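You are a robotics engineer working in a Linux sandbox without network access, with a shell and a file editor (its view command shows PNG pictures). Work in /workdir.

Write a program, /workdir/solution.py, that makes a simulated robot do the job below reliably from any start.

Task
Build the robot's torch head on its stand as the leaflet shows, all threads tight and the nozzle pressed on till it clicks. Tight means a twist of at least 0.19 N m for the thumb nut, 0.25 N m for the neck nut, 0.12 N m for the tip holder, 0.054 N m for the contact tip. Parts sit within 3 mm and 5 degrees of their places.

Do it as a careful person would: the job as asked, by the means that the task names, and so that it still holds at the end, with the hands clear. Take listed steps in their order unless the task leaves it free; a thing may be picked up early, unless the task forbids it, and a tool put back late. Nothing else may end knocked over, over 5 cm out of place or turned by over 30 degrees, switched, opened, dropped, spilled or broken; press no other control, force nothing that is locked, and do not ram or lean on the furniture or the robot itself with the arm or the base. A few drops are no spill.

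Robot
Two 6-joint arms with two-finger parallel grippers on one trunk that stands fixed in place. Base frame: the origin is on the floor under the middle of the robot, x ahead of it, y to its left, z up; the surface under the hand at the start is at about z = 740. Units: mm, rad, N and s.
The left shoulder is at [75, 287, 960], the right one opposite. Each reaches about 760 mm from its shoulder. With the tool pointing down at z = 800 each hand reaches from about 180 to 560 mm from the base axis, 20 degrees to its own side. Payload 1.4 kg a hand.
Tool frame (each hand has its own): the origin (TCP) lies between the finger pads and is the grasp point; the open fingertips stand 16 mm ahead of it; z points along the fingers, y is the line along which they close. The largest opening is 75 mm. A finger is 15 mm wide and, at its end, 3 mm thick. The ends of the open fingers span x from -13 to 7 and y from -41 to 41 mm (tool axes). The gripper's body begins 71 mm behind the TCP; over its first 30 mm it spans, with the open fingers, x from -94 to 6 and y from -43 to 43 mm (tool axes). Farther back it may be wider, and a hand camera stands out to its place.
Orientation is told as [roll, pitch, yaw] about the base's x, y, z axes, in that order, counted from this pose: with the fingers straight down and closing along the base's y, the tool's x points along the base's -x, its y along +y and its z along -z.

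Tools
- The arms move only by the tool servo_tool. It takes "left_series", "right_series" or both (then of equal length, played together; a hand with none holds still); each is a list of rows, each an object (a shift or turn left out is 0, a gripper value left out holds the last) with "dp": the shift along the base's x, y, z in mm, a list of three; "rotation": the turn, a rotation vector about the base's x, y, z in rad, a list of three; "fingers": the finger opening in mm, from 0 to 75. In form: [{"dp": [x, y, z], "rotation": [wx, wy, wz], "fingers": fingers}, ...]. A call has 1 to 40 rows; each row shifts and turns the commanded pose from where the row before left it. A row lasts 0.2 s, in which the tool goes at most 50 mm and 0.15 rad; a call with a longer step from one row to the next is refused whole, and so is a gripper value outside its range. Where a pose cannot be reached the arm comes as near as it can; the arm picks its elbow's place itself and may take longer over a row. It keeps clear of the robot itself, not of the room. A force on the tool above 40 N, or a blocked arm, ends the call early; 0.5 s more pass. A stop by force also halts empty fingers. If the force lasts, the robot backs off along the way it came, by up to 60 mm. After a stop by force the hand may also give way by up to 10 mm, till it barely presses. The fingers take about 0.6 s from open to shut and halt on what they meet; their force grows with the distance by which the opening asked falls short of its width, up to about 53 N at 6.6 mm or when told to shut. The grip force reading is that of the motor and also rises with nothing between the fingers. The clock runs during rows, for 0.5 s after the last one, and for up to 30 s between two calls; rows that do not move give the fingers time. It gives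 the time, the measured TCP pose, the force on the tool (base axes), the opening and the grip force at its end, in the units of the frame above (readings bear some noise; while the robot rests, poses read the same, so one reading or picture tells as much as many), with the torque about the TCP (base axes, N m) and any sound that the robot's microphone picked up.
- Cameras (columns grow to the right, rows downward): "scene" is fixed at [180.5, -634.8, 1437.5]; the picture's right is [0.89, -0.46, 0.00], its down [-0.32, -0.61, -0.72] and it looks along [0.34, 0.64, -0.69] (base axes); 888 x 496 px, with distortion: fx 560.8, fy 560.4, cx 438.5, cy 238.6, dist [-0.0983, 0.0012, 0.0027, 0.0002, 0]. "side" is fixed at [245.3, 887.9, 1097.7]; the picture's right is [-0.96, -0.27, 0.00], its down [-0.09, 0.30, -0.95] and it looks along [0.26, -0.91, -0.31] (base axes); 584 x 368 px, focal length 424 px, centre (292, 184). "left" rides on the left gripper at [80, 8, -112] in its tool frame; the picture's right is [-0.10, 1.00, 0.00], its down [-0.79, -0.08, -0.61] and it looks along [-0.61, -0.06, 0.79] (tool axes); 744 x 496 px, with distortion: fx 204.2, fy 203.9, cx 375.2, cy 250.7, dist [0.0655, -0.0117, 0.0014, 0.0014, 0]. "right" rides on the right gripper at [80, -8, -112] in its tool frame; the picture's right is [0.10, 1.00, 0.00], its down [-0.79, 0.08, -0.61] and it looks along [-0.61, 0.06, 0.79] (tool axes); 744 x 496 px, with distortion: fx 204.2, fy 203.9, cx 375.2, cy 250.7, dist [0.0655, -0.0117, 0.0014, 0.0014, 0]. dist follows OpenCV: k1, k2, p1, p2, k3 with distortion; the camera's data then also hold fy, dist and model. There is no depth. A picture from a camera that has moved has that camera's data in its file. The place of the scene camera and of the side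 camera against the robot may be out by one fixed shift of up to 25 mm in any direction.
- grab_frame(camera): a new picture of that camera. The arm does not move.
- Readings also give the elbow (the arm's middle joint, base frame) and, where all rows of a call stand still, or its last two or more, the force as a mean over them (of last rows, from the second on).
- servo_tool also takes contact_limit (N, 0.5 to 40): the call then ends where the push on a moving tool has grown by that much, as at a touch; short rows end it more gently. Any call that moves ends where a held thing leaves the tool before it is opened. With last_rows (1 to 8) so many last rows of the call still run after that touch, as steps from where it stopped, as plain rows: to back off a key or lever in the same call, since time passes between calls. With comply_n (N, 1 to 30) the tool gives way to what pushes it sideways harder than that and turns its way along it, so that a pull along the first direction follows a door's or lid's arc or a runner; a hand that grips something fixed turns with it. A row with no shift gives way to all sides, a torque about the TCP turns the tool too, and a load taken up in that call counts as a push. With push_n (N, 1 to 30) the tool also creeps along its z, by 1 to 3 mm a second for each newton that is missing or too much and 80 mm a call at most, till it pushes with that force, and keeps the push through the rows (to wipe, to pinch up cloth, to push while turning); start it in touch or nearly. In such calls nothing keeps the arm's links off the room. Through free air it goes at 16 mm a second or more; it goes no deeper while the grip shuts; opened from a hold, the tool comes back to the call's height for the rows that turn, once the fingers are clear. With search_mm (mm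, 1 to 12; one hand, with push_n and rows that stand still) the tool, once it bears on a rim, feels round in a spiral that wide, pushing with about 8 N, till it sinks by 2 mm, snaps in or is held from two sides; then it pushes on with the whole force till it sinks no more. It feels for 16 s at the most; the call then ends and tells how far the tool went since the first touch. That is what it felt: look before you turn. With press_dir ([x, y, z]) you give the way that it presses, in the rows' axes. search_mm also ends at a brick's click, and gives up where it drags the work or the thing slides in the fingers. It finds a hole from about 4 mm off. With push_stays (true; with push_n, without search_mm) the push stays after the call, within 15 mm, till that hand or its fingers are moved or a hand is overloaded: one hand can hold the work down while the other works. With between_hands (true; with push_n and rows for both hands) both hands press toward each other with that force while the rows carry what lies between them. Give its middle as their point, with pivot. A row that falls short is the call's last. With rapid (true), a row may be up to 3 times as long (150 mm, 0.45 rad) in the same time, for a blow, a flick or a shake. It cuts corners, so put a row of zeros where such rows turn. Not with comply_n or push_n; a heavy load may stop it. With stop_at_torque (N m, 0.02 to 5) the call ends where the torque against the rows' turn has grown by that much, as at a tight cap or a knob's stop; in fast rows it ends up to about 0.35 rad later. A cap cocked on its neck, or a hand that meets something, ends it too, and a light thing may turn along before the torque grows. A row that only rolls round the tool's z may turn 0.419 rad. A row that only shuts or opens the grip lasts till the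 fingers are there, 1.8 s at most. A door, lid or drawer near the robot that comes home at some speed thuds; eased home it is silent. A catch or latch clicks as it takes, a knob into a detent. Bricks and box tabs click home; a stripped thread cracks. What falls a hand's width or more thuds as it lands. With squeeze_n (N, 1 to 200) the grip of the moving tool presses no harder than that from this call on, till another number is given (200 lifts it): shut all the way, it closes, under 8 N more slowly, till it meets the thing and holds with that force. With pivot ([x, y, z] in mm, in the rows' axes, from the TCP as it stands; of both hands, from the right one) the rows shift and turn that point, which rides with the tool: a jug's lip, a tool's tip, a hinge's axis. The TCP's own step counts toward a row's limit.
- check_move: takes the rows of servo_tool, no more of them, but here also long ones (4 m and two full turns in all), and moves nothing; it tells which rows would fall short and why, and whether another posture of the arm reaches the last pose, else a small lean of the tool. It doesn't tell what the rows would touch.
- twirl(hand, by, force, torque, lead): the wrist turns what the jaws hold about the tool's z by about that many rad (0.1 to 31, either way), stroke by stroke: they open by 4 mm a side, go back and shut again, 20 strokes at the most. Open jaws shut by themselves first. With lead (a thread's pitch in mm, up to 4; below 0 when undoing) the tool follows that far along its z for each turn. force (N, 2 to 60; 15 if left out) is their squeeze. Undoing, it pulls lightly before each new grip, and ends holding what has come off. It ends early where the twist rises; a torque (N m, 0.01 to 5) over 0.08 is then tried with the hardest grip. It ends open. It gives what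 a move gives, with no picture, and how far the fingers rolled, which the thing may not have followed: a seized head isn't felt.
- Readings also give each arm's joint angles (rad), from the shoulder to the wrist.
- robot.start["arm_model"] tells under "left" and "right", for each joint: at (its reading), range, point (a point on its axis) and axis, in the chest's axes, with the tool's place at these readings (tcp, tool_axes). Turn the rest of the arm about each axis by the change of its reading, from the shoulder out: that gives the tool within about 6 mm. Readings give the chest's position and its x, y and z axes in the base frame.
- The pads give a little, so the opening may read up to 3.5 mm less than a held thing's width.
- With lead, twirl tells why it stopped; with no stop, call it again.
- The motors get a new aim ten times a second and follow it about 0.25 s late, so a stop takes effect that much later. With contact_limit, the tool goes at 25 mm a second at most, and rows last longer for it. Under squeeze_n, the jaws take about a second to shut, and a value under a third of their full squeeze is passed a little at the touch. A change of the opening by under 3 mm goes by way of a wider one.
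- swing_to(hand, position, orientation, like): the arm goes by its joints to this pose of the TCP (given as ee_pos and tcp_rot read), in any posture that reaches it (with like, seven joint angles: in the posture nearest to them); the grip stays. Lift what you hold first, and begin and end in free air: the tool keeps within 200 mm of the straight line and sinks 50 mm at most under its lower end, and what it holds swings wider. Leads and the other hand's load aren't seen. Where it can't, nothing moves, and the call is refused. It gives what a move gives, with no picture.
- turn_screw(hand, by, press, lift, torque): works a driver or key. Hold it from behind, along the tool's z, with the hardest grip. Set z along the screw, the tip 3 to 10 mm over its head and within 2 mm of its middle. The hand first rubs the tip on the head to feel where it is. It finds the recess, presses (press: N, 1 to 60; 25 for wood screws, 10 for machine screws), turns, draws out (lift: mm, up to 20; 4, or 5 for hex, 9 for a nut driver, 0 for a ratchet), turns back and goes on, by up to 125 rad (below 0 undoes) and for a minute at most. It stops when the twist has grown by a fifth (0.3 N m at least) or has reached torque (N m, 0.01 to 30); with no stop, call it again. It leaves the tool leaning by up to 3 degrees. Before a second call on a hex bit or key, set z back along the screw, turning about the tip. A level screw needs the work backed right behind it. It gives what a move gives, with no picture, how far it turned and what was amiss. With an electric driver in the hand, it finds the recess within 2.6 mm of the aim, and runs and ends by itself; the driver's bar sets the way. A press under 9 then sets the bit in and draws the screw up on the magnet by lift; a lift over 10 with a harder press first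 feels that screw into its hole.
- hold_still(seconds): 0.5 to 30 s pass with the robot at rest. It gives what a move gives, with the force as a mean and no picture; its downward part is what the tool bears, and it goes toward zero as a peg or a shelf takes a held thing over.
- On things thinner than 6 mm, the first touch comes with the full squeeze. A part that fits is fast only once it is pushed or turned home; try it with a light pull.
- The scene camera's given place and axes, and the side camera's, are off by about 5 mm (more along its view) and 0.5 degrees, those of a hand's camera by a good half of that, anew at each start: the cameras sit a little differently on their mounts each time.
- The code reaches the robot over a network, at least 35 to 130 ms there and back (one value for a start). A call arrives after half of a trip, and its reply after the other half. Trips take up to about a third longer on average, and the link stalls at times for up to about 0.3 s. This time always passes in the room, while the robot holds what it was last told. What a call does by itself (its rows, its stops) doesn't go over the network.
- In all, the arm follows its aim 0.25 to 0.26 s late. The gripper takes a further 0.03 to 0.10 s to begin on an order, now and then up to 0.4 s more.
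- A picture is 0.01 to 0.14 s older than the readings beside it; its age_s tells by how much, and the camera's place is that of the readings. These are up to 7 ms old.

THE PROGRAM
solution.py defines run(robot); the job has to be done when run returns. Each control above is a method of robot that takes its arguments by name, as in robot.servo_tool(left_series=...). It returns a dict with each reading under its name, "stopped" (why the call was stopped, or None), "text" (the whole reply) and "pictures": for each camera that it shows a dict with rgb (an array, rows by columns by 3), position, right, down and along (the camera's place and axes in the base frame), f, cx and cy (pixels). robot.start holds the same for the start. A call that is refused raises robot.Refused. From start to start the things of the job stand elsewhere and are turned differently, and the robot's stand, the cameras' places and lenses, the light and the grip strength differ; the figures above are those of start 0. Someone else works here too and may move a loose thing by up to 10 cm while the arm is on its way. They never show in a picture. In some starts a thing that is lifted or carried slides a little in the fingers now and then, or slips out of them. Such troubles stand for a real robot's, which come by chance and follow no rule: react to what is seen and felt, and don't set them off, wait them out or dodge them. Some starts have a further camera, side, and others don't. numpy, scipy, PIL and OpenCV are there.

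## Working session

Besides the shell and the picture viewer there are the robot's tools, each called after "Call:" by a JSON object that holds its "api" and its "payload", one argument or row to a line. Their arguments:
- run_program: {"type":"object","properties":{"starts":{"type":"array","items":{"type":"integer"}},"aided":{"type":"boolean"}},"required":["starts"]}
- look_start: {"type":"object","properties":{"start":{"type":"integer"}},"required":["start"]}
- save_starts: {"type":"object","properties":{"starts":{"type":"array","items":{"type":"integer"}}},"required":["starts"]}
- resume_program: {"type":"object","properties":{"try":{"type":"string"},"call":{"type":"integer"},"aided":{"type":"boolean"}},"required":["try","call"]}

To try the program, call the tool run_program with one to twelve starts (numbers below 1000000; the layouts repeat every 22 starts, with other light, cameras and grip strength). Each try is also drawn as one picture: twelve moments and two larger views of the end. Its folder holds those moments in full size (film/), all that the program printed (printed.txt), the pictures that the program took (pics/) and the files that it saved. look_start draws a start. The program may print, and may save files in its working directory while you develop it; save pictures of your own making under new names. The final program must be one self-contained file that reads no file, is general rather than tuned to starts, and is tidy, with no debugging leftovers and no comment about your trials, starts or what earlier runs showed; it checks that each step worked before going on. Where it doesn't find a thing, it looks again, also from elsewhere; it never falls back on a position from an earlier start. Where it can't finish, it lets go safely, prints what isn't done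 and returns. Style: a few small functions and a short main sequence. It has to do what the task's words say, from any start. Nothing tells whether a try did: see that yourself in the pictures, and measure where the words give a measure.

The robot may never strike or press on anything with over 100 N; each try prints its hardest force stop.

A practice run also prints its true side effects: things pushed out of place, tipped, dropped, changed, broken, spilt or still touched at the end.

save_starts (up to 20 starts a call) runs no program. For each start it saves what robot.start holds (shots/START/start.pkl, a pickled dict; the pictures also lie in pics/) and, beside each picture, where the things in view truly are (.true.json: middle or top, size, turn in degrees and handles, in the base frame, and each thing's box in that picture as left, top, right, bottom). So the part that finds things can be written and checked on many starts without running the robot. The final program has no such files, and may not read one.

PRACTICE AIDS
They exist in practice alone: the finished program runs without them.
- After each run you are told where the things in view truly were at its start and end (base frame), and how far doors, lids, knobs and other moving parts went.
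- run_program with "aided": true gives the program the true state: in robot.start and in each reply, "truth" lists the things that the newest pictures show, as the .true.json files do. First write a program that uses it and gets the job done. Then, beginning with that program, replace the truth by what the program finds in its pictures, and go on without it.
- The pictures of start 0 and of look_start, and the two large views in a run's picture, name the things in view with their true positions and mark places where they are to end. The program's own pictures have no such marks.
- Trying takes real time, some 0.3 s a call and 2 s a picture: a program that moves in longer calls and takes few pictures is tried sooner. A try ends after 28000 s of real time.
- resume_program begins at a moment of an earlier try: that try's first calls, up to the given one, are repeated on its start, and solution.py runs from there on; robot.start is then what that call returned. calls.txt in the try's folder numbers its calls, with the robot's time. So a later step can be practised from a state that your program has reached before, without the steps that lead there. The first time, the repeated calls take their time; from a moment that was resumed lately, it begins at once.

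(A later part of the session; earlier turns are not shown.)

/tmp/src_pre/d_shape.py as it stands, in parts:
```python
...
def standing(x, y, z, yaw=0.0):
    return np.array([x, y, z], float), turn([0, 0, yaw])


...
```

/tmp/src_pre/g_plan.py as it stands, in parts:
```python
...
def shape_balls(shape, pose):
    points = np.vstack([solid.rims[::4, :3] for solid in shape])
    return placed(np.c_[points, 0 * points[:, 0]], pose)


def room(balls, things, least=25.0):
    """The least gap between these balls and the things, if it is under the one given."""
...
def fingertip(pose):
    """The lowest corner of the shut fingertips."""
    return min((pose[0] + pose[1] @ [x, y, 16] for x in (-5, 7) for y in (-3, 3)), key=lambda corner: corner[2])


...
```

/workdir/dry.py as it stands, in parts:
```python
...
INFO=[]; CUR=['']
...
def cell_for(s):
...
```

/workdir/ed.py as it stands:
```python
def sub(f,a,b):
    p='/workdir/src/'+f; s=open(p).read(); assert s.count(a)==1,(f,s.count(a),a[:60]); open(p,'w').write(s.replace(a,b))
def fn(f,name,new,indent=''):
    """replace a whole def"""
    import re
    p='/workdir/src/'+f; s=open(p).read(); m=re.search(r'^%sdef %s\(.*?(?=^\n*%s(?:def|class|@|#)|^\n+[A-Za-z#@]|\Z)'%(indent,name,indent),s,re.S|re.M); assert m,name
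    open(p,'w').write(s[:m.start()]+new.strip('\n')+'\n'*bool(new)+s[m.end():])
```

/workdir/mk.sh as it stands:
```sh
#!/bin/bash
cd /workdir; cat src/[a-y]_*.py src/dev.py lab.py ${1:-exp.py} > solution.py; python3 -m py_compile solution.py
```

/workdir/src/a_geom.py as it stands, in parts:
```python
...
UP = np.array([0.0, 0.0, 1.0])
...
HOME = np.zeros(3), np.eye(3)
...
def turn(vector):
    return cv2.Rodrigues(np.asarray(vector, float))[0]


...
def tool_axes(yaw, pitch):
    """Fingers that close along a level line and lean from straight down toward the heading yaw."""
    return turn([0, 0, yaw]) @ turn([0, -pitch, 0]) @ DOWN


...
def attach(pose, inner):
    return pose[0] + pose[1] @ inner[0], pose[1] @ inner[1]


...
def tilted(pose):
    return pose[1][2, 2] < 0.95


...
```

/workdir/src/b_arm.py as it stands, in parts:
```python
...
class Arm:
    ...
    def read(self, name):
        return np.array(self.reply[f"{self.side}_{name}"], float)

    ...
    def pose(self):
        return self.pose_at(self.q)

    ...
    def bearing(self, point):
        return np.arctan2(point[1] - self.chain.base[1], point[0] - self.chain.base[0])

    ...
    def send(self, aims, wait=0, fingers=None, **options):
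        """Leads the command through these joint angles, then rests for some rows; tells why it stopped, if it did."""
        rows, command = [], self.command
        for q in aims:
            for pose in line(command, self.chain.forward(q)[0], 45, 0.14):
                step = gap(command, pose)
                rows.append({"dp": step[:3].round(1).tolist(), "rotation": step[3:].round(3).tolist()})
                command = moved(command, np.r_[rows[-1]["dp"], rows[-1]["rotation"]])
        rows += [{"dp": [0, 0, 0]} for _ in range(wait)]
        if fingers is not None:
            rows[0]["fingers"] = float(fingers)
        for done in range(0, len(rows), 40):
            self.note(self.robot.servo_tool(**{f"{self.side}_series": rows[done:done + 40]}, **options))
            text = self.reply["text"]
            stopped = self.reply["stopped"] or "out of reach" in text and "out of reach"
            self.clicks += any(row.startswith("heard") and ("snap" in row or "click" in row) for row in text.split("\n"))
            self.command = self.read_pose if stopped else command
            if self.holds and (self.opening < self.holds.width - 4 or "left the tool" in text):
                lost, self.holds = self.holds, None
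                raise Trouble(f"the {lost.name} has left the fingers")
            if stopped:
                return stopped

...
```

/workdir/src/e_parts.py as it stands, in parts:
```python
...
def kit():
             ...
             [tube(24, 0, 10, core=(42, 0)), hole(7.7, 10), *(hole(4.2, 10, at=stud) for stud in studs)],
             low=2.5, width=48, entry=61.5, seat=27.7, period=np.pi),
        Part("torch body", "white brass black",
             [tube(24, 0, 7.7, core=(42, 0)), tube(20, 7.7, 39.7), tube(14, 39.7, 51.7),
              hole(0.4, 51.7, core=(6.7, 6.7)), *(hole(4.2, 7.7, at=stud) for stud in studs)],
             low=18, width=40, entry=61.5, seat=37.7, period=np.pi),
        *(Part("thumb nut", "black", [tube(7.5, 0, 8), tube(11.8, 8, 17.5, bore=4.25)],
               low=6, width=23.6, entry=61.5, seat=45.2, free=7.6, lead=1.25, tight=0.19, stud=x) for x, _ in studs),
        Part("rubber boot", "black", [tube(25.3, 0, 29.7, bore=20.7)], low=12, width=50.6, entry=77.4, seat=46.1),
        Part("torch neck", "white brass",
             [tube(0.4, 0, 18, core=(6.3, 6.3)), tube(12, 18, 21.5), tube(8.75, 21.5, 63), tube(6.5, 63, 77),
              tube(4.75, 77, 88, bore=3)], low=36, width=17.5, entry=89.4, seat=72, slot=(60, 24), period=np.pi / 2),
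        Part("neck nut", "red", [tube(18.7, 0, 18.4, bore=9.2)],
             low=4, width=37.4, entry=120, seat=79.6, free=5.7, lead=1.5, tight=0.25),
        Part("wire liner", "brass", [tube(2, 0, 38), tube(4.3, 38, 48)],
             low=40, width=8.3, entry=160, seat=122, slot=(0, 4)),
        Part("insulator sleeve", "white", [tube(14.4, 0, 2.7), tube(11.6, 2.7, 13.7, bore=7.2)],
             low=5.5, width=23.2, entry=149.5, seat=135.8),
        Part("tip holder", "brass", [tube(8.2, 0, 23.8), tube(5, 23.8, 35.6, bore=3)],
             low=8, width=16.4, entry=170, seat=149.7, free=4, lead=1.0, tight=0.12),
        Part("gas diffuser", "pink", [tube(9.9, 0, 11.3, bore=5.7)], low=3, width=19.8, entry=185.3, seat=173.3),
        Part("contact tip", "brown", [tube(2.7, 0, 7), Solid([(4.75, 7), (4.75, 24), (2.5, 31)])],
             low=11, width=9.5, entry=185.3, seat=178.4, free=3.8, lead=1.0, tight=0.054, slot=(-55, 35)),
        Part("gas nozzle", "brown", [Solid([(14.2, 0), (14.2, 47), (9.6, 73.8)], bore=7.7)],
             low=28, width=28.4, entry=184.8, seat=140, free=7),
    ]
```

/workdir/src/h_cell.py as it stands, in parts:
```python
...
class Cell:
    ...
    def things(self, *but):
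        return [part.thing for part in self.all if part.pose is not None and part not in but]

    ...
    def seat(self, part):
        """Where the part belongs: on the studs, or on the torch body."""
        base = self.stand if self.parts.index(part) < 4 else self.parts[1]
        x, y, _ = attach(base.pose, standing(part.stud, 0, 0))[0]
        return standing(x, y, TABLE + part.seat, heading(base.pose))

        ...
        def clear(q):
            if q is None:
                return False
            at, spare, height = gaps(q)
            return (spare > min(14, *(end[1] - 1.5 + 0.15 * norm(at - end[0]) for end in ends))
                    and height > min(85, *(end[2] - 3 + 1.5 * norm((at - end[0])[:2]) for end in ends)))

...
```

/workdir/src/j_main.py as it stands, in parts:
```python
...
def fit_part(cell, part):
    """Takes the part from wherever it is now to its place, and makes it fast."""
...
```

```bash
cd /workdir && cat src/i_handle.py
```

```text
# ---------------------------------------------------------------- choosing a grasp

PITCHES = (0.55, 0.45, 0.65, 0.35, 0.75, 0.25, 0.85, 0.15, 0.92, 0.97)


def grasp_pose(part, yaw, pitch):
    return grip_pose(part.pose[0] + UP * part.low, yaw, pitch)


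def grasps(cell, arm, part):
    """Poses of the tool for taking the part, in groups of one lean against it."""
    if tilted(part.pose):
        for pitch, way in itertools.product(np.arange(0.65, 2.6, 0.08), (1, -1)):
            tool = attach(part.pose, grip_pose(UP * part.low, -way * np.pi / 2, way * pitch))
            yield [lifted(tool, max(0, TABLE + 1.5 - fingertip(tool)[2]))]
    else:
        yaws = (heading(part.pose) + np.array([0, np.pi]) if part is cell.parts[0]
                else arm.bearing(part.pose[0]) + np.arange(-1.5, 1.6, 0.25))
        yield from ([grasp_pose(part, yaw, pitch) for yaw in yaws] for pitch in PITCHES)


def effort(cell, arm, tool, part, opening, rise):
    """How awkward it is to work on the part with the tool at this pose and so far above it."""
    joints, pitch = [], tool_pitch(tool)
    for pose in (lifted(tool, rise), tool):
        joints.append(arm.reach(pose))
        if joints[-1] is None or abs(pitch) > 1.35:
            return np.inf
    balls = np.vstack([hand_balls(lifted(tool, 3), min(opening, FULL_OPEN)), link_balls(arm, joints[1])])
    spare = min(room(balls, cell.things(part) + [PLATFORM]), headroom(placed(PALM, tool)))
    if min(spare, headroom(balls)) < 2:
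        return np.inf
    stretch, lean = 0.35 / min(q[2] for q in joints), max(pitch, 0.15) - 0.55
    return 10 / spare + stretch ** 2 + 3 * lean ** 2 + 0.4 * joints[1][5] ** 2 + cell.whim()


def hidden(cell, arm, tool, part):
    """The share of the part that other things hide from the hand's camera."""
    eye = arm.camera_pose(tool, arm.errors)[0]
    ring = part.width / 2 * np.array([[1, 0, 0], [0, 1, 0], [-1, 0, 0], [0, -1, 0]])
    points = part.pose[0] + np.vstack([ring + UP * part.low, ring + UP * part.height]) @ part.pose[1].T
    rays = points[:, None] + np.linspace(0.05, 0.95, 25)[:, None] * (eye - points)[:, None]
    return np.mean(np.any([np.zeros(8), *(distance_to(*thing, rays).min(1) < 0 for thing in cell.near(eye, 150, part))], axis=0))


def placing(cell, arm, part, held, goal, rise):
    """The effort and the pose of the easiest way to set the part at the goal, turned as its shape allows."""
    tool, period = attach(goal, inverse(held)), 2 * np.pi if tilted(goal) else part.period
    tools = [turned(tool, angle, goal[0]) for angle in np.arange(0, 6.2, period or 0.3)]
    return min(((effort(cell, arm, tool, part, part.width + 10, rise), tool) for tool in tools
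                if abs(wrapped(tool_yaw(tool) - arm.bearing(goal[0]))) < (1.9 if period else 1.1)),
               key=first, default=(np.inf, None))


def hover_for(cell, part):
    """How far over its seat the part is clear of what is built."""
    seat = cell.seat(part)[0]
    tops = [other.pose[0][2] + other.height for other in cell.parts if other.done and norm((other.pose[0] - seat)[:2]) < 5]
    return max([*tops, TABLE + part.entry]) + 16 - seat[2]


def lift_for(cell, part):
    """How far over its grasp the hand is clear of the part, and the part of what it stands in."""
    top = cell.seat(part)[0][2] + hover_for(cell, part) if cell.on_torch(part) else TABLE + 54 * bool(part.slot)
    return 2 * part.radius + 15 if tilted(part.pose) else max(top - part.pose[0][2], part.height - part.low + 12)


def plan(cell, part, goal, rise):
    """The easiest grasp that brings the part to the goal: its effort, the arm, and the part's pose in the tool."""
    best, lift = (np.inf, None, None), lift_for(cell, part)
    for arm in cell.arms:
        for tools in grasps(cell, arm, part):
            takes = [(effort(cell, arm, tool, part, part.width + 20, lift), tool) for tool in tools]
            takes = [(cost + 4 * hidden(cell, arm, tool, part), tool) for cost, tool in takes if cost < best[0]]
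            for cost, tool in sorted(takes, key=first)[:None if part.period else 1]:
                if cost < best[0]:
                    held = attach(inverse(tool), part.pose)
                    best = min(best, (cost + placing(cell, arm, part, held, goal, rise)[0], arm, held), key=first)
    return best


def plan_to_seat(cell, part):
    return plan(cell, part, cell.seat(part), hover_for(cell, part))


# ---------------------------------------------------------------- taking and setting down

def spot(cell, arm, part, slack, lift=0.0, least=0.35):
    """Looks at a resting part and corrects its pose."""
    view, spread = cell.see(arm), pose_leeway(part, part.pose, slack, lift)
    pose, score = fitted(*part.thing, [view], spread, others=cell.near(part.pose[0], 150, part))
    note("spot", [view], [(part.shape, pose)], None, score, gap(part.pose, pose))
    if score < least:
        raise Trouble(f"the {part.name} is not where it was")
    part.pose = pose


def take(cell, part, arm, held):
    """Grips the part so that it has this pose in the tool, and lifts it."""
    rise = lift_for(cell, part)
    say("take", part.name, arm.side, tool_yaw(attach(part.pose, inverse(held))), tool_pitch(attach(part.pose, inverse(held))), tool_pitch(inverse(held)))
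    cell.park(cell.other(arm))
    cell.travel(arm, lifted(attach(part.pose, inverse(held)), rise), fingers=part.width + 22)
    spot(cell, arm, part, 4, least=0.45)
    arm.settle(lifted(attach(part.pose, inverse(held)), 7), within=2, tries=2)
    spot(cell, arm, part, 1)
    arm.held = held
    sink(arm, part.pose[0][:2], part.pose[0][2], part.pose[0][2] - 2)
    say("at grasp", arm.foot - part.pose[0])
    arm.grip(0)
    say("opening", arm.opening, arm.read("grasp_force"))
    if not part.width - 4 < arm.opening < (2 * part.radius if tilted(part.pose) else part.width) + 2:
        raise Trouble(f"the fingers missed the {part.name}")
    spot(cell, arm, part, 1, least=0)
    if tilted(part.pose):
        part.pose = turned(part.pose, tool_yaw(arm.pose) - tool_yaw(attach(part.pose, inverse(held))), part.at(part.low))
    arm.holds, arm.held, part.pose = part, attach(inverse(arm.pose), part.pose), None
    arm.go(lifted(arm.pose, rise), mm=6)


def let_go(arm):
    part, arm.holds = arm.holds, None
    arm.grip(part.width + 10)


def rise_by(arm, height):
    """Goes straight up, as far as the arm reaches."""
    poses = line(arm.pose, lifted(arm.pose, height), 5, 1)
    arm.follow(itertools.takewhile(lambda pose: arm.reach(pose, 0.7) is not None, poses))


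def leave(arm, part):
    """Raises the open fingers over the part."""
    rise_by(arm, max(part.top + 12 - fingertip(arm.pose)[2], 5))


def sink(arm, axis, floor, rim, press=7.0):
    """Lowers the foot along an upright line till it is at the floor, is borne by something or slides off the line.

    It goes slowly near the height of the rim, most of all while it is not yet over the line. Tells whether it got down.
    """
    lag, aside = 0.0, np.zeros(2)
    for _ in range(40):
        miss, height = axis - arm.foot[:2], arm.foot[2]
        if height < floor + 0.7 or lag > press or height < rim + 1 and norm(miss) > 3.2:
            break
        drop = 1 if 1 < height - rim < 5 and norm(miss) > 0.9 else 2 if abs(height - rim) < 6 or lag > 3.5 else 4
        drop = min(drop, height - floor + 0.3)
        shift = np.clip(aside + 0.8 * miss * (norm(miss) > (0.7 if height < rim - 3 else 0.2)), -5, 5) - aside
        aside += shift
        if arm.nudge(shift, drop):
            break
        lag = max(0.0, lag + drop - height + arm.foot[2])
        state(arm, standing(*axis, rim, heading(attach(arm.pose, arm.held))), f"sink {lag:.1f}")
    return arm.foot[2] < floor + 0.7


def lower(cell, arm, watcher, goal, point):
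    """Lowers the held part to the goal. Where it meets a rim, it rises and aims anew, each time a little elsewhere.

    It aims slightly short, since a part that bears on a rim slides away from the arm's base.
    """
    rim, start = point[2], max(point[2] + 11, arm.foot[2] - 11)
    for attempt in range(10):
        aside = 0.3 * np.sqrt(max(attempt - 1, 0)) * turn(UP * 2.4 * attempt)[:, 0]
        axis = (goal[0] + aside - 0.35 * arm.outward(point))[:2]
        if attempt:
            rise_by(arm, rim + 14 - arm.foot[2])
            cell.gauge(arm, point, watcher)
        arm.go(attach((np.r_[axis, rim + 9 if attempt else start], goal[1]), inverse(arm.held)), mm=6)
        for height in (5.5, 3):
            if not sink(arm, axis, rim + height, rim):
                break
            cell.gauge(arm, point, watcher)
            state(arm, (np.r_[axis, rim], goal[1]), "gauged")
        else:
            sink(arm, axis, goal[0][2] - 3, rim, 7 + 0.6 * attempt)
        arm.relax()
        cell.gauge(arm, point, watcher)
        state(arm, goal, "blocked")
        rim = arm.foot[2] if norm(arm.foot[:2] - goal[0][:2]) < 3 else max(arm.foot[2], point[2])
        if rim < goal[0][2] + min(3, 0.55 * (point[2] - goal[0][2])):
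            return
    raise Trouble(f"the {arm.holds.name} does not go on")


def put(cell, arm):
    """Sets the held part on the torch, as far as it goes without turning or pressing."""
    part = arm.holds
    seat, rise = cell.seat(part), hover_for(cell, part)
    cost, tool = placing(cell, arm, part, arm.held, seat, rise)
    if cost == np.inf:
        raise Trouble(f"no way to bring the {part.name} to its place")
    seat, entry = attach(tool, arm.held), part.entry - part.seat
    point = seat[0] + UP * entry
    cell.park(cell.other(arm))
    cell.travel(arm, lifted(tool, rise))
    watcher = cell.watch(arm, [lifted(tool, entry + 3), lifted(tool, rise), tool], point)
    say("watcher", watcher and watcher.pose[0], "worker", tool_yaw(tool))
    cell.gauge(arm, point, watcher, anew=True)
    state(arm, seat, "gauged")
    lower(cell, arm, watcher, lifted(seat, part.free), point)
    cell.park(cell.other(arm))
    part.pose = standing(*seat[0][:2], arm.foot[2], heading(attach(arm.pose, arm.held)))
    if part.lead:
        start_thread(cell, arm)
    else:
        let_go(arm)
    leave(arm, part)
    return arm


def free_places(cell, part):
    """Poses on the bench where the part would have room: upright before the stand, then on its side before an arm."""
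    sites = np.array([(x, y, TABLE + 4) for x in range(290, 620, 30) for y in range(-300, 420, 30)], float)
    spare = np.min([distance_to(*thing, sites) for thing in cell.things(part) + [PLATFORM]], axis=0)
    for rest in [HOME, *(part.rests() if part.pose is None or tilted(part.pose) else [])]:
        handy = [(340, 190), (340, -190)] if tilted(rest) else [cell.stand.pose[0][:2] * [1, 0.5] - [110, 0]]
        roomy = sites[spare > part.size(rest) + 30, :2]
        for x, y in roomy[cdist(roomy, handy).min(1).argsort()[:40:3]]:
            for yaw in np.arange(0, 6.2 if tilted(rest) else part.period or 0.01, 0.78):
                yield attach(standing(x, y, TABLE, yaw), rest)


def set_down(cell, arm, goals):
    """Sets the held part on the bench, at the first of the goals that the hand can reach."""
    part = arm.holds
    for goal in goals:
        cost, tool = placing(cell, arm, part, arm.held, lifted(goal, 4), 21)
        if cost < np.inf and (path := cell.route(arm, lifted(tool, 21), arm.opening, 30)):
            cell.run(arm, path)
            cell.see(arm)
            arm.go(lifted(tool, 4), mm=6)
            sink(arm, goal[0][:2], goal[0][2] - 2, goal[0][2])
            arm.relax()
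            part.pose = np.r_[arm.foot[:2], goal[0][2]], attach(tool, arm.held)[1]
            let_go(arm)
            return leave(arm, part)
    raise Trouble(f"no place to set the {part.name} down")


def touching(arm, point, pitch, roll):
    """The tool's pose with the shut fingertips at the point."""
    axes = tool_axes(arm.bearing(point), pitch) @ turn(UP * roll)
    return point - fingertip((np.zeros(3), axes)), axes


def plan_drag(cell, part):
    """The arm, and the tool's first and last pose against the part, to draw the plate by one end or another part by its far rim."""
    spots = [(-45, 7), (45, 7)] if part is cell.parts[0] else [(0, part.radius + over) for over in (9, 5, 0)]
    leans = [*itertools.product(np.arange(0.45, 1, 0.15), [0]), *itertools.product(np.arange(1, 1.26, 0.03), (1.57, -1.57))]
    options = []
    for arm, (end, beyond), (pitch, roll) in itertools.product(cell.arms, spots, leans):
        middle = np.r_[part.at(part.height / 2, end)[:2], part.top]
        out = arm.outward(middle)
        tools = [touching(arm, middle + (beyond - by) * out, pitch - 0.0025 * by * abs(roll), roll) for by in (0, 3, 30, 65)]
        cost = sum(effort(cell, arm, tool, part, 0, 6) for tool in tools[1:]) + 25 * pitch - 1.5 * beyond
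        cost += 40 / max(room(shape_balls(part.shape, shifted(part.pose, -40 * out)), cell.things(part)), 1)
        options.append((cost + norm(middle - arm.chain.base) / 15, arm, tools[0], tools[-1], (pitch, beyond)))
    cost, arm, *tools, info = min(options, key=first)
    say("drag", arm.side, cost, *info)
    if cost == np.inf:
        raise Trouble(f"the {part.name} is out of reach")
    return arm, *(attach(inverse(part.pose), tool) for tool in tools)


def drag(cell, part):
    """Bears on the part with the shut fingertips and draws it toward the arm."""
    arm, start, end = plan_drag(cell, part)
    out, depth = arm.outward(part.pose[0]), 6 if part is cell.parts[0] else 15
    cell.park(cell.other(arm))
    cell.travel(arm, shifted(attach(part.pose, start), 45 * UP - 30 * out), fingers=0)
    for height in (20, 6):
        spot(cell, arm, part, 4, least=0.42)
        above = line(lifted(attach(part.pose, start), height), arm.pose, 1, 1)
        arm.settle(next(pose for pose in above if arm.reach(pose, 0.2) is not None), tries=2)
    start, end = shifted(attach(part.pose, start), -depth * (UP + 0.45 * out)), lifted(attach(part.pose, end), -min(depth, 10))
    arm.go(start, mm=3)
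    say("pressing", fingertip(arm.pose) - part.at(part.height), arm.read("wrist_force"))
    arm.follow(line(start, end, 2.5, 1))
    say("dragged", fingertip(arm.pose) - part.at(part.height), arm.read("wrist_force"))
    rise_by(arm, 35)


def bring_nearer(cell, part):
    """Moves a part that no grasp brings to the torch to a place from which one does."""
    here, best = part.pose, (np.inf, None, None, None)
    for goal in [goal for goal in free_places(cell, part) if tilted(goal) or not part.slot]:
        part.pose = goal
        onward, part.pose = plan_to_seat(cell, part)[0], here
        if onward < best[0]:
            cost, arm, held = plan(cell, part, goal, 25)
            best = min(best, (onward + cost, arm, held, goal), key=first)
    _, arm, held, goal = best
    say("nearer", best[0], goal and goal[0])
    if arm:
        take(cell, part, arm, held)
        set_down(cell, arm, [goal, *free_places(cell, part)])
    else:
        drag(cell, part)
        survey(cell)


def find_roll(cell, arm):
    """Finds how the square end of the held part is turned about the part's axis."""
    view, shape, pose = cell.see(arm), arm.holds.shape, attach(arm.pose, arm.held)
    rolls = [standing(0, 0, 0, angle) for angle in np.arange(0, arm.holds.period, 0.05)]
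    scores = [fitted(shape[:1], attach(pose, roll), [view], leeway(0.5, 0.5, 0.5), others=[(shape[1:], pose)])[1] for roll in rolls]
    say("roll", np.round(scores, 2))
    arm.held = attach(arm.held, rolls[ndimage.gaussian_filter1d(scores, 1, mode="wrap").argmax()])


def fetch(cell, part):
    """Picks the part up with a grasp that suits its place on the torch; tells the arm."""
    for _ in range(5):
        if part.pose is None:
            raise Trouble(f"the {part.name} is not to be seen")
        (cost, arm, held), lay = plan_to_seat(cell, part), tilted(part.pose)
        say("plan", cost)
        if arm:
            take(cell, part, arm, held)
            if lay and part.period:
                find_roll(cell, arm)
            return arm
        bring_nearer(cell, part)
    raise Trouble(f"no grasp for the {part.name}")


# ---------------------------------------------------------------- turning and pressing home

def sweep(cell, arm, part, tool):
    """The widest run of turns about the part that the tool can make, as its clockwise and its other end."""
    angles, things, free = np.arange(-2.2, 2.25, 0.1), cell.near(part.pose[0], 250, part), []
    for angle in angles:
        pose = turned(tool, angle, part.pose[0])
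        q = arm.reach(pose)
        free.append(q is not None and q[2] > 0.45
                    and room(np.vstack([hand_balls(lifted(pose, 2), part.width + 11), link_balls(arm, q)]), things, 3) > 2)
    runs, count = ndimage.label(free)
    return max((angles[runs == i + 1][[0, -1]] for i in range(count)), key=np.ptp, default=np.zeros(2))


def start_thread(cell, arm):
    """Gives the held part its first turn, lets it go and turns back."""
    tool, axis = arm.pose, arm.foot
    clockwise, other = sweep(cell, arm, arm.holds, tool)
    angle = min(0, clockwise) if other > -0.25 else 0
    arm.follow(arc(lifted(tool, -2), axis, angle), wait=1, stop_at_torque=0.3)
    angle = wrapped(tool_yaw(arm.pose) - tool_yaw(tool))
    let_go(arm)
    arm.follow(arc(turned(tool, angle, axis), axis, -angle))


def close_in(cell, arm, part, yaw, pitch):
    """Brings the open fingers to both sides of a part on the torch."""
    cell.park(cell.other(arm))
    cell.travel(arm, lifted(grasp_pose(part, yaw, pitch), part.height - part.low + 10), fingers=part.width + 16)
    spot(cell, arm, part, 0 if part.lead else 1, 2.5)
    arm.settle(grasp_pose(part, yaw, pitch))
    arm.grip(part.width + 10)


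def measure(cell, arm, part, lift):
    """How far over its seat the part stands, measured against what is round it."""
    view, things, seat = cell.see(arm), cell.near(part.pose[0], 45, part), cell.seat(part)[0]
    cell.register(view, part.pose[0], things, [part.thing])
    pose, score = fitted(*part.thing, [view], leeway(0, 0, lift), others=things)
    note("measure", [view], [(part.shape, pose), *things], (pose[0], 45), score, [*(pose[0] - seat), 0, 0, 0])
    if score < 0.47:
        raise Trouble(f"the {part.name} is not on the torch")
    part.pose = pose
    return pose[0][2] - seat[2]


def stroke(arm, part, pitch, yaw, angle):
    """Turns the part clockwise from this yaw; tells whether it was too tight for that."""
    axis, tool = part.pose[0], grasp_pose(part, yaw, pitch)
    arm.settle(tool, within=1.5, tries=2)
    arm.grip(0, squeeze=part.squeeze)
    if abs(arm.opening - part.width) > 4.5:
        raise Trouble(f"the fingers missed the {part.name}")
    stopped = arm.follow(arc(lifted(tool, -0.5), axis, -angle, angle * part.lead / 2 / np.pi), wait=0,
                         stop_at_torque=1.4 * part.tight)
    say("stroke", angle, arm.opening, arm.read("grasp_force"), arm.read("ft_torque")[2], arm.read("wrist_force"), yaw - tool_yaw(arm.pose))
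    arm.grip(part.width + 11)
    return bool(stopped) and "torque" in stopped


def swivel(arm, part, pitch, yaw):
    """Turns the open hand about the part to this yaw."""
    now = tool_yaw(arm.pose)
    arm.follow(arc(grasp_pose(part, now, pitch), part.pose[0], yaw - now), wait=2)


def screw(cell, part):
    """Turns the part down, stroke by stroke, till three in a row end at more than the twist that it needs."""
    seat, options = cell.seat(part)[0], []
    for arm, pitch in itertools.product(cell.arms, (0.35, 0.5, 0.65, 0.8)):
        yaws = arm.bearing(seat) + sweep(cell, arm, part, grasp_pose(part, arm.bearing(seat), pitch))
        above = lifted(grasp_pose(part, yaws.mean(), pitch), part.height - part.low + 10)
        if np.ptp(yaws) > 0.45 and arm.reach(above) is not None:
            options.append((np.ptp(yaws) - 0.5 * abs(pitch - 0.55) - 0.2 * cell.whim(), arm, pitch, yaws.mean(), np.ptp(yaws)))
    if not options:
        raise Trouble(f"no way to turn the {part.name}")
    _, arm, pitch, middle, widest = max(options, key=first)
    say("screw", arm.side, pitch, middle, widest)
    close_in(cell, arm, part, middle, pitch)
    heights, stalls, angle = [measure(cell, arm, part, 2.5)], 0, widest
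    while stalls < 3 and len(heights) < 70 and (len(heights) < 9 or heights[-9] - heights[-1] > 0.4):
        swivel(arm, part, pitch, middle + angle / 2)
        stalls = stalls + 1 if stroke(arm, part, pitch, middle + angle / 2, angle) else 0
        swivel(arm, part, pitch, middle)
        heights.append(measure(cell, arm, part, 0.6))
        slowed = heights[-1] < 1.5 and heights[-2] - heights[-1] < 0.06 * part.lead * angle
        angle = min(widest, 1.0) if stalls or slowed else widest
    leave(arm, part)
    if heights[-1] > 2:
        raise Trouble(f"the {part.name} does not turn down")
    return arm


def press(cell, part):
    """Grips the part, with the fingers as steep as they reach, and presses it down till it clicks or is borne."""
    seat, rise = cell.seat(part)[0], part.height - part.low + 10
    options = [(effort(cell, arm, grasp_pose(part, arm.bearing(seat), pitch), part, part.width + 16, rise) + 10 * pitch, arm, pitch)
               for arm, pitch in itertools.product(cell.arms, PITCHES)]
    _, arm, pitch = min(options, key=first)
    close_in(cell, arm, part, arm.bearing(seat), pitch)
    if part.pose[0][2] > seat[2] + 2 or part.free and not cell.clicks:
        arm.grip(0)
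        clicks, before = cell.clicks, arm.pose[0]
        for _ in range(14):
            if arm.nudge((0, 0), 2.5) or cell.clicks > clicks or arm.read("wrist_force")[2] > 32:
                break
            say("press", pitch, arm.pose[0] - before, arm.read("wrist_force"))
        arm.relax()
        arm.grip(part.width + 10)
    leave(arm, part)
    if part.free and not cell.clicks:
        raise Trouble(f"the {part.name} has not clicked")
    part.pose = seat, part.pose[1]
    return arm
```

```bash
cd /workdir && cat ed.py dry.py t54.py; cat lg.sh; ls runs | tail -20
```

```text
def sub(f,a,b):
    p='/workdir/src/'+f; s=open(p).read(); assert s.count(a)==1,(f,s.count(a),a[:60]); open(p,'w').write(s.replace(a,b))
def fn(f,name,new,indent=''):
    """replace a whole def"""
    import re
    p='/workdir/src/'+f; s=open(p).read(); m=re.search(r'^%sdef %s\(.*?(?=^\n*%s(?:def|class|@|#)|^\n+[A-Za-z#@]|\Z)'%(indent,name,indent),s,re.S|re.M); assert m,name
    open(p,'w').write(s[:m.start()]+new.strip('\n')+'\n'*bool(new)+s[m.end():])
"""kinematic dry run of the planner: dry.py layouts..."""
exec(open('off.py').read())
INFO=[]; CUR=['']
def say(*a):
    if os.environ.get('V'): print('   ',*[round(float(x),2) if isinstance(x,(float,np.floating)) else x for x in a])
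    if a[0]=='watcher' and a[1] is None: INFO.append('nowatch')
    if a[0]=='plan' and a[1]>8: INFO.append(f'{CUR[0][-6:]}:{a[1]:.0f}')
    if a[0]=='screw' and a[4]<1.5: INFO.append(f'sweep{a[4]:.1f}')
def note(*a,**k): pass
def state(*a): pass
def extra(r): return []
ROWS=[0]
def send(s,aims,wait=0,fingers=None,**k):
    if len(aims): s.q=aims[-1]
    ROWS[0]+=len(aims)+wait
    if fingers is not None: s.reply=dict(s.reply); s.reply[s.side+'_opening']=fingers if fingers else s.W
Arm.W=0; Arm.send=send; STICKING*=0; Arm.settle=lambda s,g,**k:s.go(g); Arm.nudge=lambda *a:'x'
def spot(cell,arm,part,*a,**k): arm.W=part.width-1
def find_roll(*a): pass
Cell.gauge=lambda *a,**k:0.6; Cell.see=lambda *a:None
def lower(cell,arm,watcher,goal,*a,**k): arm.go(attach(goal,inverse(arm.held)))
def measure(cell,arm,part,l): part.pose=cell.seat(part); arm.W=part.width-1; return 0
def stroke(*a): return True
def sink(arm,axis,floor,*a): arm.go(lifted(arm.pose,floor+(2 if floor<740 else 0)-arm.foot[2]))
def survey(C): raise Trouble("dragged")
LEAF={0:(714,-71,0),1:(643,102,.16),2:(710,10,.07),3:(688,6,.17),4:(678,-11,.07),5:(703,27,.05),6:(704,-35,0),7:(696,106,-.1),8:(709,2,.03),9:(690,157,-.07),10:(671,22,.02),11:(716,31,.28),14:(680,0,-.05),16:(715,-130,-.03),19:(680,40,-.07)}
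def cell_for(s):
    C=load('/workdir/runs/043_start46/st_0.pkl')['cell']; C.leaflet,C.stand,C.rack,*C.parts=C.all=kit(); C.dice=np.random.default_rng(0); C.daring=0
    for a in C.arms: a.clicks=1
    for t in truth(s):
        if t['name'] in SHAPES and t['name']!='leaflet':
            part=[p for p in C.parts if p.name==t['name'] and p.pose is None][0]
            part.pose=standing(*t['centre'][:2],t['foot_top_z'][0],np.radians(t['yaw']))
    n=C.parts[5].pose[0]
    for k,d in((C.stand,[-80,155]),(C.rack,[0,-60])): k.pose=standing(*(n[:2]+d),740,-np.pi/2)
    if C.parts[7].pose is None: C.parts[7].pose=standing(*C.rack.pose[0][:2],744)
    x,y,a=LEAF.get(s,(690,n[1]+120,0)); C.leaflet.pose=standing(x,y,740,a); C.stand.done=True
    return C
if __name__=='__main__':
  for s in map(int,sys.argv[1:]):
    C=cell_for(s); t=time.time(); ROWS[0]=0; INFO.clear()
    for part in C.parts:
        CUR[0]=part.name
        try: fit_part(C,part)
        except Trouble as e:
            INFO.append(f'{part.name}: {e}'); part.pose=C.seat(part); part.done=True
            for a in C.arms: a.holds=a.held=None; a.q=a.reach((np.array([230.0,530*a.sign,990]),tool_axes(0.9*a.sign,0.1)))
    print(s,round(time.time()-t),ROWS[0],*[k for k,_ in itertools.groupby(INFO)],sep=' | ',flush=True)
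exec(open('off.py').read())
C=load('runs/050_start104/st_0.pkl')['cell']; a=C.arms[0]
S=loads('runs/050_start104/shots.pkl')
print('max q3 in shots',np.round(sorted([s[1].q[3] for s in S])[-6:],2))
for yaw in np.arange(-1.8,0.5,0.3):
    t=grip_pose(np.r_[320,90,746.],yaw,-0.73)
    print(round(yaw,1),[None if (q:=a.reach(lifted(t,z),0)) is None else q[2:5] for z in (25,4)])
for r in (200,230,260,290):
    print(r,[None if (q:=a.reach(grip_pose(np.r_[60+r,300,746.+z],0,p),0)) is None else q[3].round(2) for p in (-0.7,-0.6,-0.5) for z in (25,0)])
m=0
for f in glob.glob('runs/046_start10[0357]/shots.pkl'):
    m=max(m,*[s[1].q[3] for s in loads(f)])
print(m)
#!/bin/bash
# lg.sh RUNDIR-suffix [from-call] [to-call]
f=$(ls -d /workdir/runs/*$1 | tail -1)
awk -v a=${2:-0} -v b=${3:-99999} '$1>=a && $1<=b' $f/log.txt | sed 's/  */ /g; s/\[ /[/g; s/ \]/]/g' | cut -c1-150
046_start99
047_start104
047_start31
047_start38
047_start53
047_start75
047_start9
047_start97
048_start104
048_start31
048_start75
048_start9
049_start104
049_start31
049_start75
049_start9
050_start104
050_start20
050_start31
050_start9
```

```bash
cd /workdir && cut -c1-190 runs/050_start104/log.txt | grep -v "sink\|confirm" | tail -40; ls runs/050_start104 runs/050_start104/film
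```

```text
   40   146 plan inf
   40   171 nearer inf None
   40   172 drag left 53.58 1.06 20.8
   46   195 #18 spot 0.69 [0.21 0.46 0.  ] [0. 0. 0.] [(0.79,)]
   49   198 #19 spot 0.53 [2.45 9.21 0.  ] [0. 0. 0.] [(0.19,)]
   52   202 pressing [ 16.49 -14.65  -3.91] [-8.2  1.3  3.2]
   53   206 dragged [-44.75  -4.56  -8.93] [ 7.7 -1.4 -3.2]
   92   295 #20 survey 0 [0. 0. 0.] [0. 0. 0.] [(0.94,), (0.91,)]
   92   314 plan inf
   92   424 nearer inf None
   92   425 drag left 50.78 1.0 20.8
   97   451 #37 spot 0.61 [ 0.18 -0.78  0.  ] [-0.  -0.  -2.8] [(0.81,)]
  100   454 #38 spot 0.61 [-0.21 -1.23  0.  ] [ 0.  -0.  -6.8] [(0.71,)]
  102   457 pressing [ 20.4  -19.06   2.41] [-0.3  0.1  3.4]
  103   461 dragged [-29.87  -0.68   5.25] [ 0.2 -0.3  0.2]
  142   540 #39 survey 0 [0. 0. 0.] [0. 0. 0.] [(0.94,), (0.91,)]
  142   560 plan inf
  142   658 nearer 3.95 [320.  90. 740.]
  142   658 take thumb nut left -0.24 0.84 -0.73
  148   684 #56 spot 0.7 [0.6  0.21 0.  ] [-0.  -0.   1.1] [(0.77,)]
  150   685 #57 spot 0.72 [-0.1  -0.09  0.  ] [-0.  -0.  -1.1] [(0.66,)]
  154   687 at grasp [ 0.52 -0.22 -0.21]
  155   688 opening 22.3 54.1
  156   689 #58 spot 0.71 [0.59 0.15 0.  ] [ 0.  -0.  -1.6] [(0.71,)]
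  159   705 !!  ['the left forearm leant on something, up to 5 N']
  161   708 !!  ['the left forearm leant on something, up to 16 N']
  162   709 !!  ['the left forearm leant on something, up to 24 N']
  163   710 !!  ['the left forearm leant on something, up to 24 N']
  164   711 !!  ['the left forearm leant on something, up to 26 N']
  165   712 !!  ['the left forearm leant on something, up to 26 N']
  166   713 !!  ['the left forearm leant on something, up to 26 N']
  167   714 !!  ['the left forearm leant on something, up to 10 N']
  168   715 !!  ['the left forearm leant on something, up to 10 N']
  168   717 plan 1.29
  168   717 take thumb nut right 0.93 0.55 0.55
  174   735 #59 spot 0.69 [ 1.53 -2.05  0.  ] [0. 0. 0.] [(0.63,)]
  176   737 #60 spot 0.67 [ 0.24 -0.03  0.  ] [0. 0. 0.] [(0.54,)]
  179   738 at grasp [ 0.56  0.8  -0.29]
  180   739 opening 22.2 54.0
  181   740 #61 spot 0.58 [1.17 1.3  0.  ] [0. 0. 0.] [(0.53,)]
runs/050_start104:
calls.txt
film
film.png
log.txt
pics
printed.txt
shots.pkl
solution.py
st_0.pkl

runs/050_start104/film:
00_0s.png
01_35s.png
02_53s.png
03_88s.png
04_113s.png
05_172s.png
06_215s.png
07_258s.png
08_348s.png
09_441s.png
10_532s.png
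11_651s.png
```

```bash
cd /workdir && cat > /tmp/e1.py <<'EOF'
exec(open('ed.py').read())
fn('i_handle.py','touching','''
def touching(arm, point, pitch, roll):
    """The tool's pose with the shut fingertips at the point."""
    axes = tool_axes(arm.bearing(point), pitch) @ turn(UP * roll)
    return point - np.r_[(axes @ [1, 0, 16])[:2], fingertip((np.zeros(3), axes))[2]], axes
''')
sub('i_handle.py','if joints[-1] is None or abs(pitch) > 1.35:','if joints[-1] is None or joints[-1][3] > 1.5 or abs(pitch) > 1.35:')
sub('i_handle.py','for x in range(290, 620, 30) for y in range(-300, 420, 30)','for x in range(260, 620, 30) for y in range(-390, 420, 30)')
sub('i_handle.py','''        handy = [(340, 190), (340, -190)] if tilted(rest) else [cell.stand.pose[0][:2] * [1, 0.5] - [110, 0]]
''','''        handy = [(300, 230), (300, -230)] if lying or tilted(rest) else [cell.stand.pose[0][:2] * [1, 0.5] - [110, 0]]
''')
sub('i_handle.py','''    for rest in [HOME, *(part.rests() if part.pose is None or tilted(part.pose) else [])]:
''','''    lying = part.pose is not None and tilted(part.pose)
    for rest in [HOME, *(part.rests() if lying or part.pose is None else [])]:
''')
sub('b_arm.py','''            stopped = self.reply["stopped"] or "out of reach" in text and "out of reach"
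''','''            stopped = self.reply["stopped"] or next((sign for sign in ("out of reach", "leant on") if sign in text), None)
''')
EOF
python3 /tmp/e1.py && cat > t55.py <<'EOF'
exec(open('dry.py').read().split("if __name__")[0])
import sys
for s in map(int,sys.argv[1:]):
  for name,xy in (('thumb nut',(560,-120)),('thumb nut',(380,200)),('neck nut',(400,-100)),('tip holder',(400,250)),('gas nozzle',(420,-200)),('rubber boot',(420,200))):
    for yaw in (0.3,2.0,3.6):
        C=cell_for(s); part=[p for p in C.parts if p.name==name][0]
        for p in C.parts[:C.parts.index(part)]: p.pose=C.seat(p); p.done=True
        rests=list(part.rests())
        if not rests: print(name,'no rest'); break
        part.pose=attach(standing(*xy,740,yaw),rests[0]); t=time.time(); INFO.clear(); CUR[0]=name
        if room(shape_balls(*part.thing),C.things(part))<10: print('occupied'); break
        try: fit_part(C,part); r='ok'
        except Trouble as e: r=str(e)
        print(s,name,xy,yaw,round(time.time()-t),r,INFO,flush=True)
EOF
timeout 560 python3 t55.py 2
```

```text
occupied
2 thumb nut (380, 200) 0.3 3 ok []
2 thumb nut (380, 200) 2.0 2 ok []
2 thumb nut (380, 200) 3.6 2 ok []
2 neck nut (400, -100) 0.3 2 ok []
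2 neck nut (400, -100) 2.0 62 ok ['ck nut:inf']
2 neck nut (400, -100) 3.6 2 ok []
2 tip holder (400, 250) 0.3 2 ok []
2 tip holder (400, 250) 2.0 2 ok []
2 tip holder (400, 250) 3.6 2 ok []
2 gas nozzle (420, -200) 0.3 2 ok []
2 gas nozzle (420, -200) 2.0 70 ok ['nozzle:inf']
2 gas nozzle (420, -200) 3.6 2 ok []
2 rubber boot (420, 200) 0.3 2 ok ['r boot:8']
2 rubber boot (420, 200) 2.0 72 ok ['r boot:inf']
2 rubber boot (420, 200) 3.6 2 ok []
```

```bash
cd /workdir && ./mk.sh
```

```text
(no output)
```

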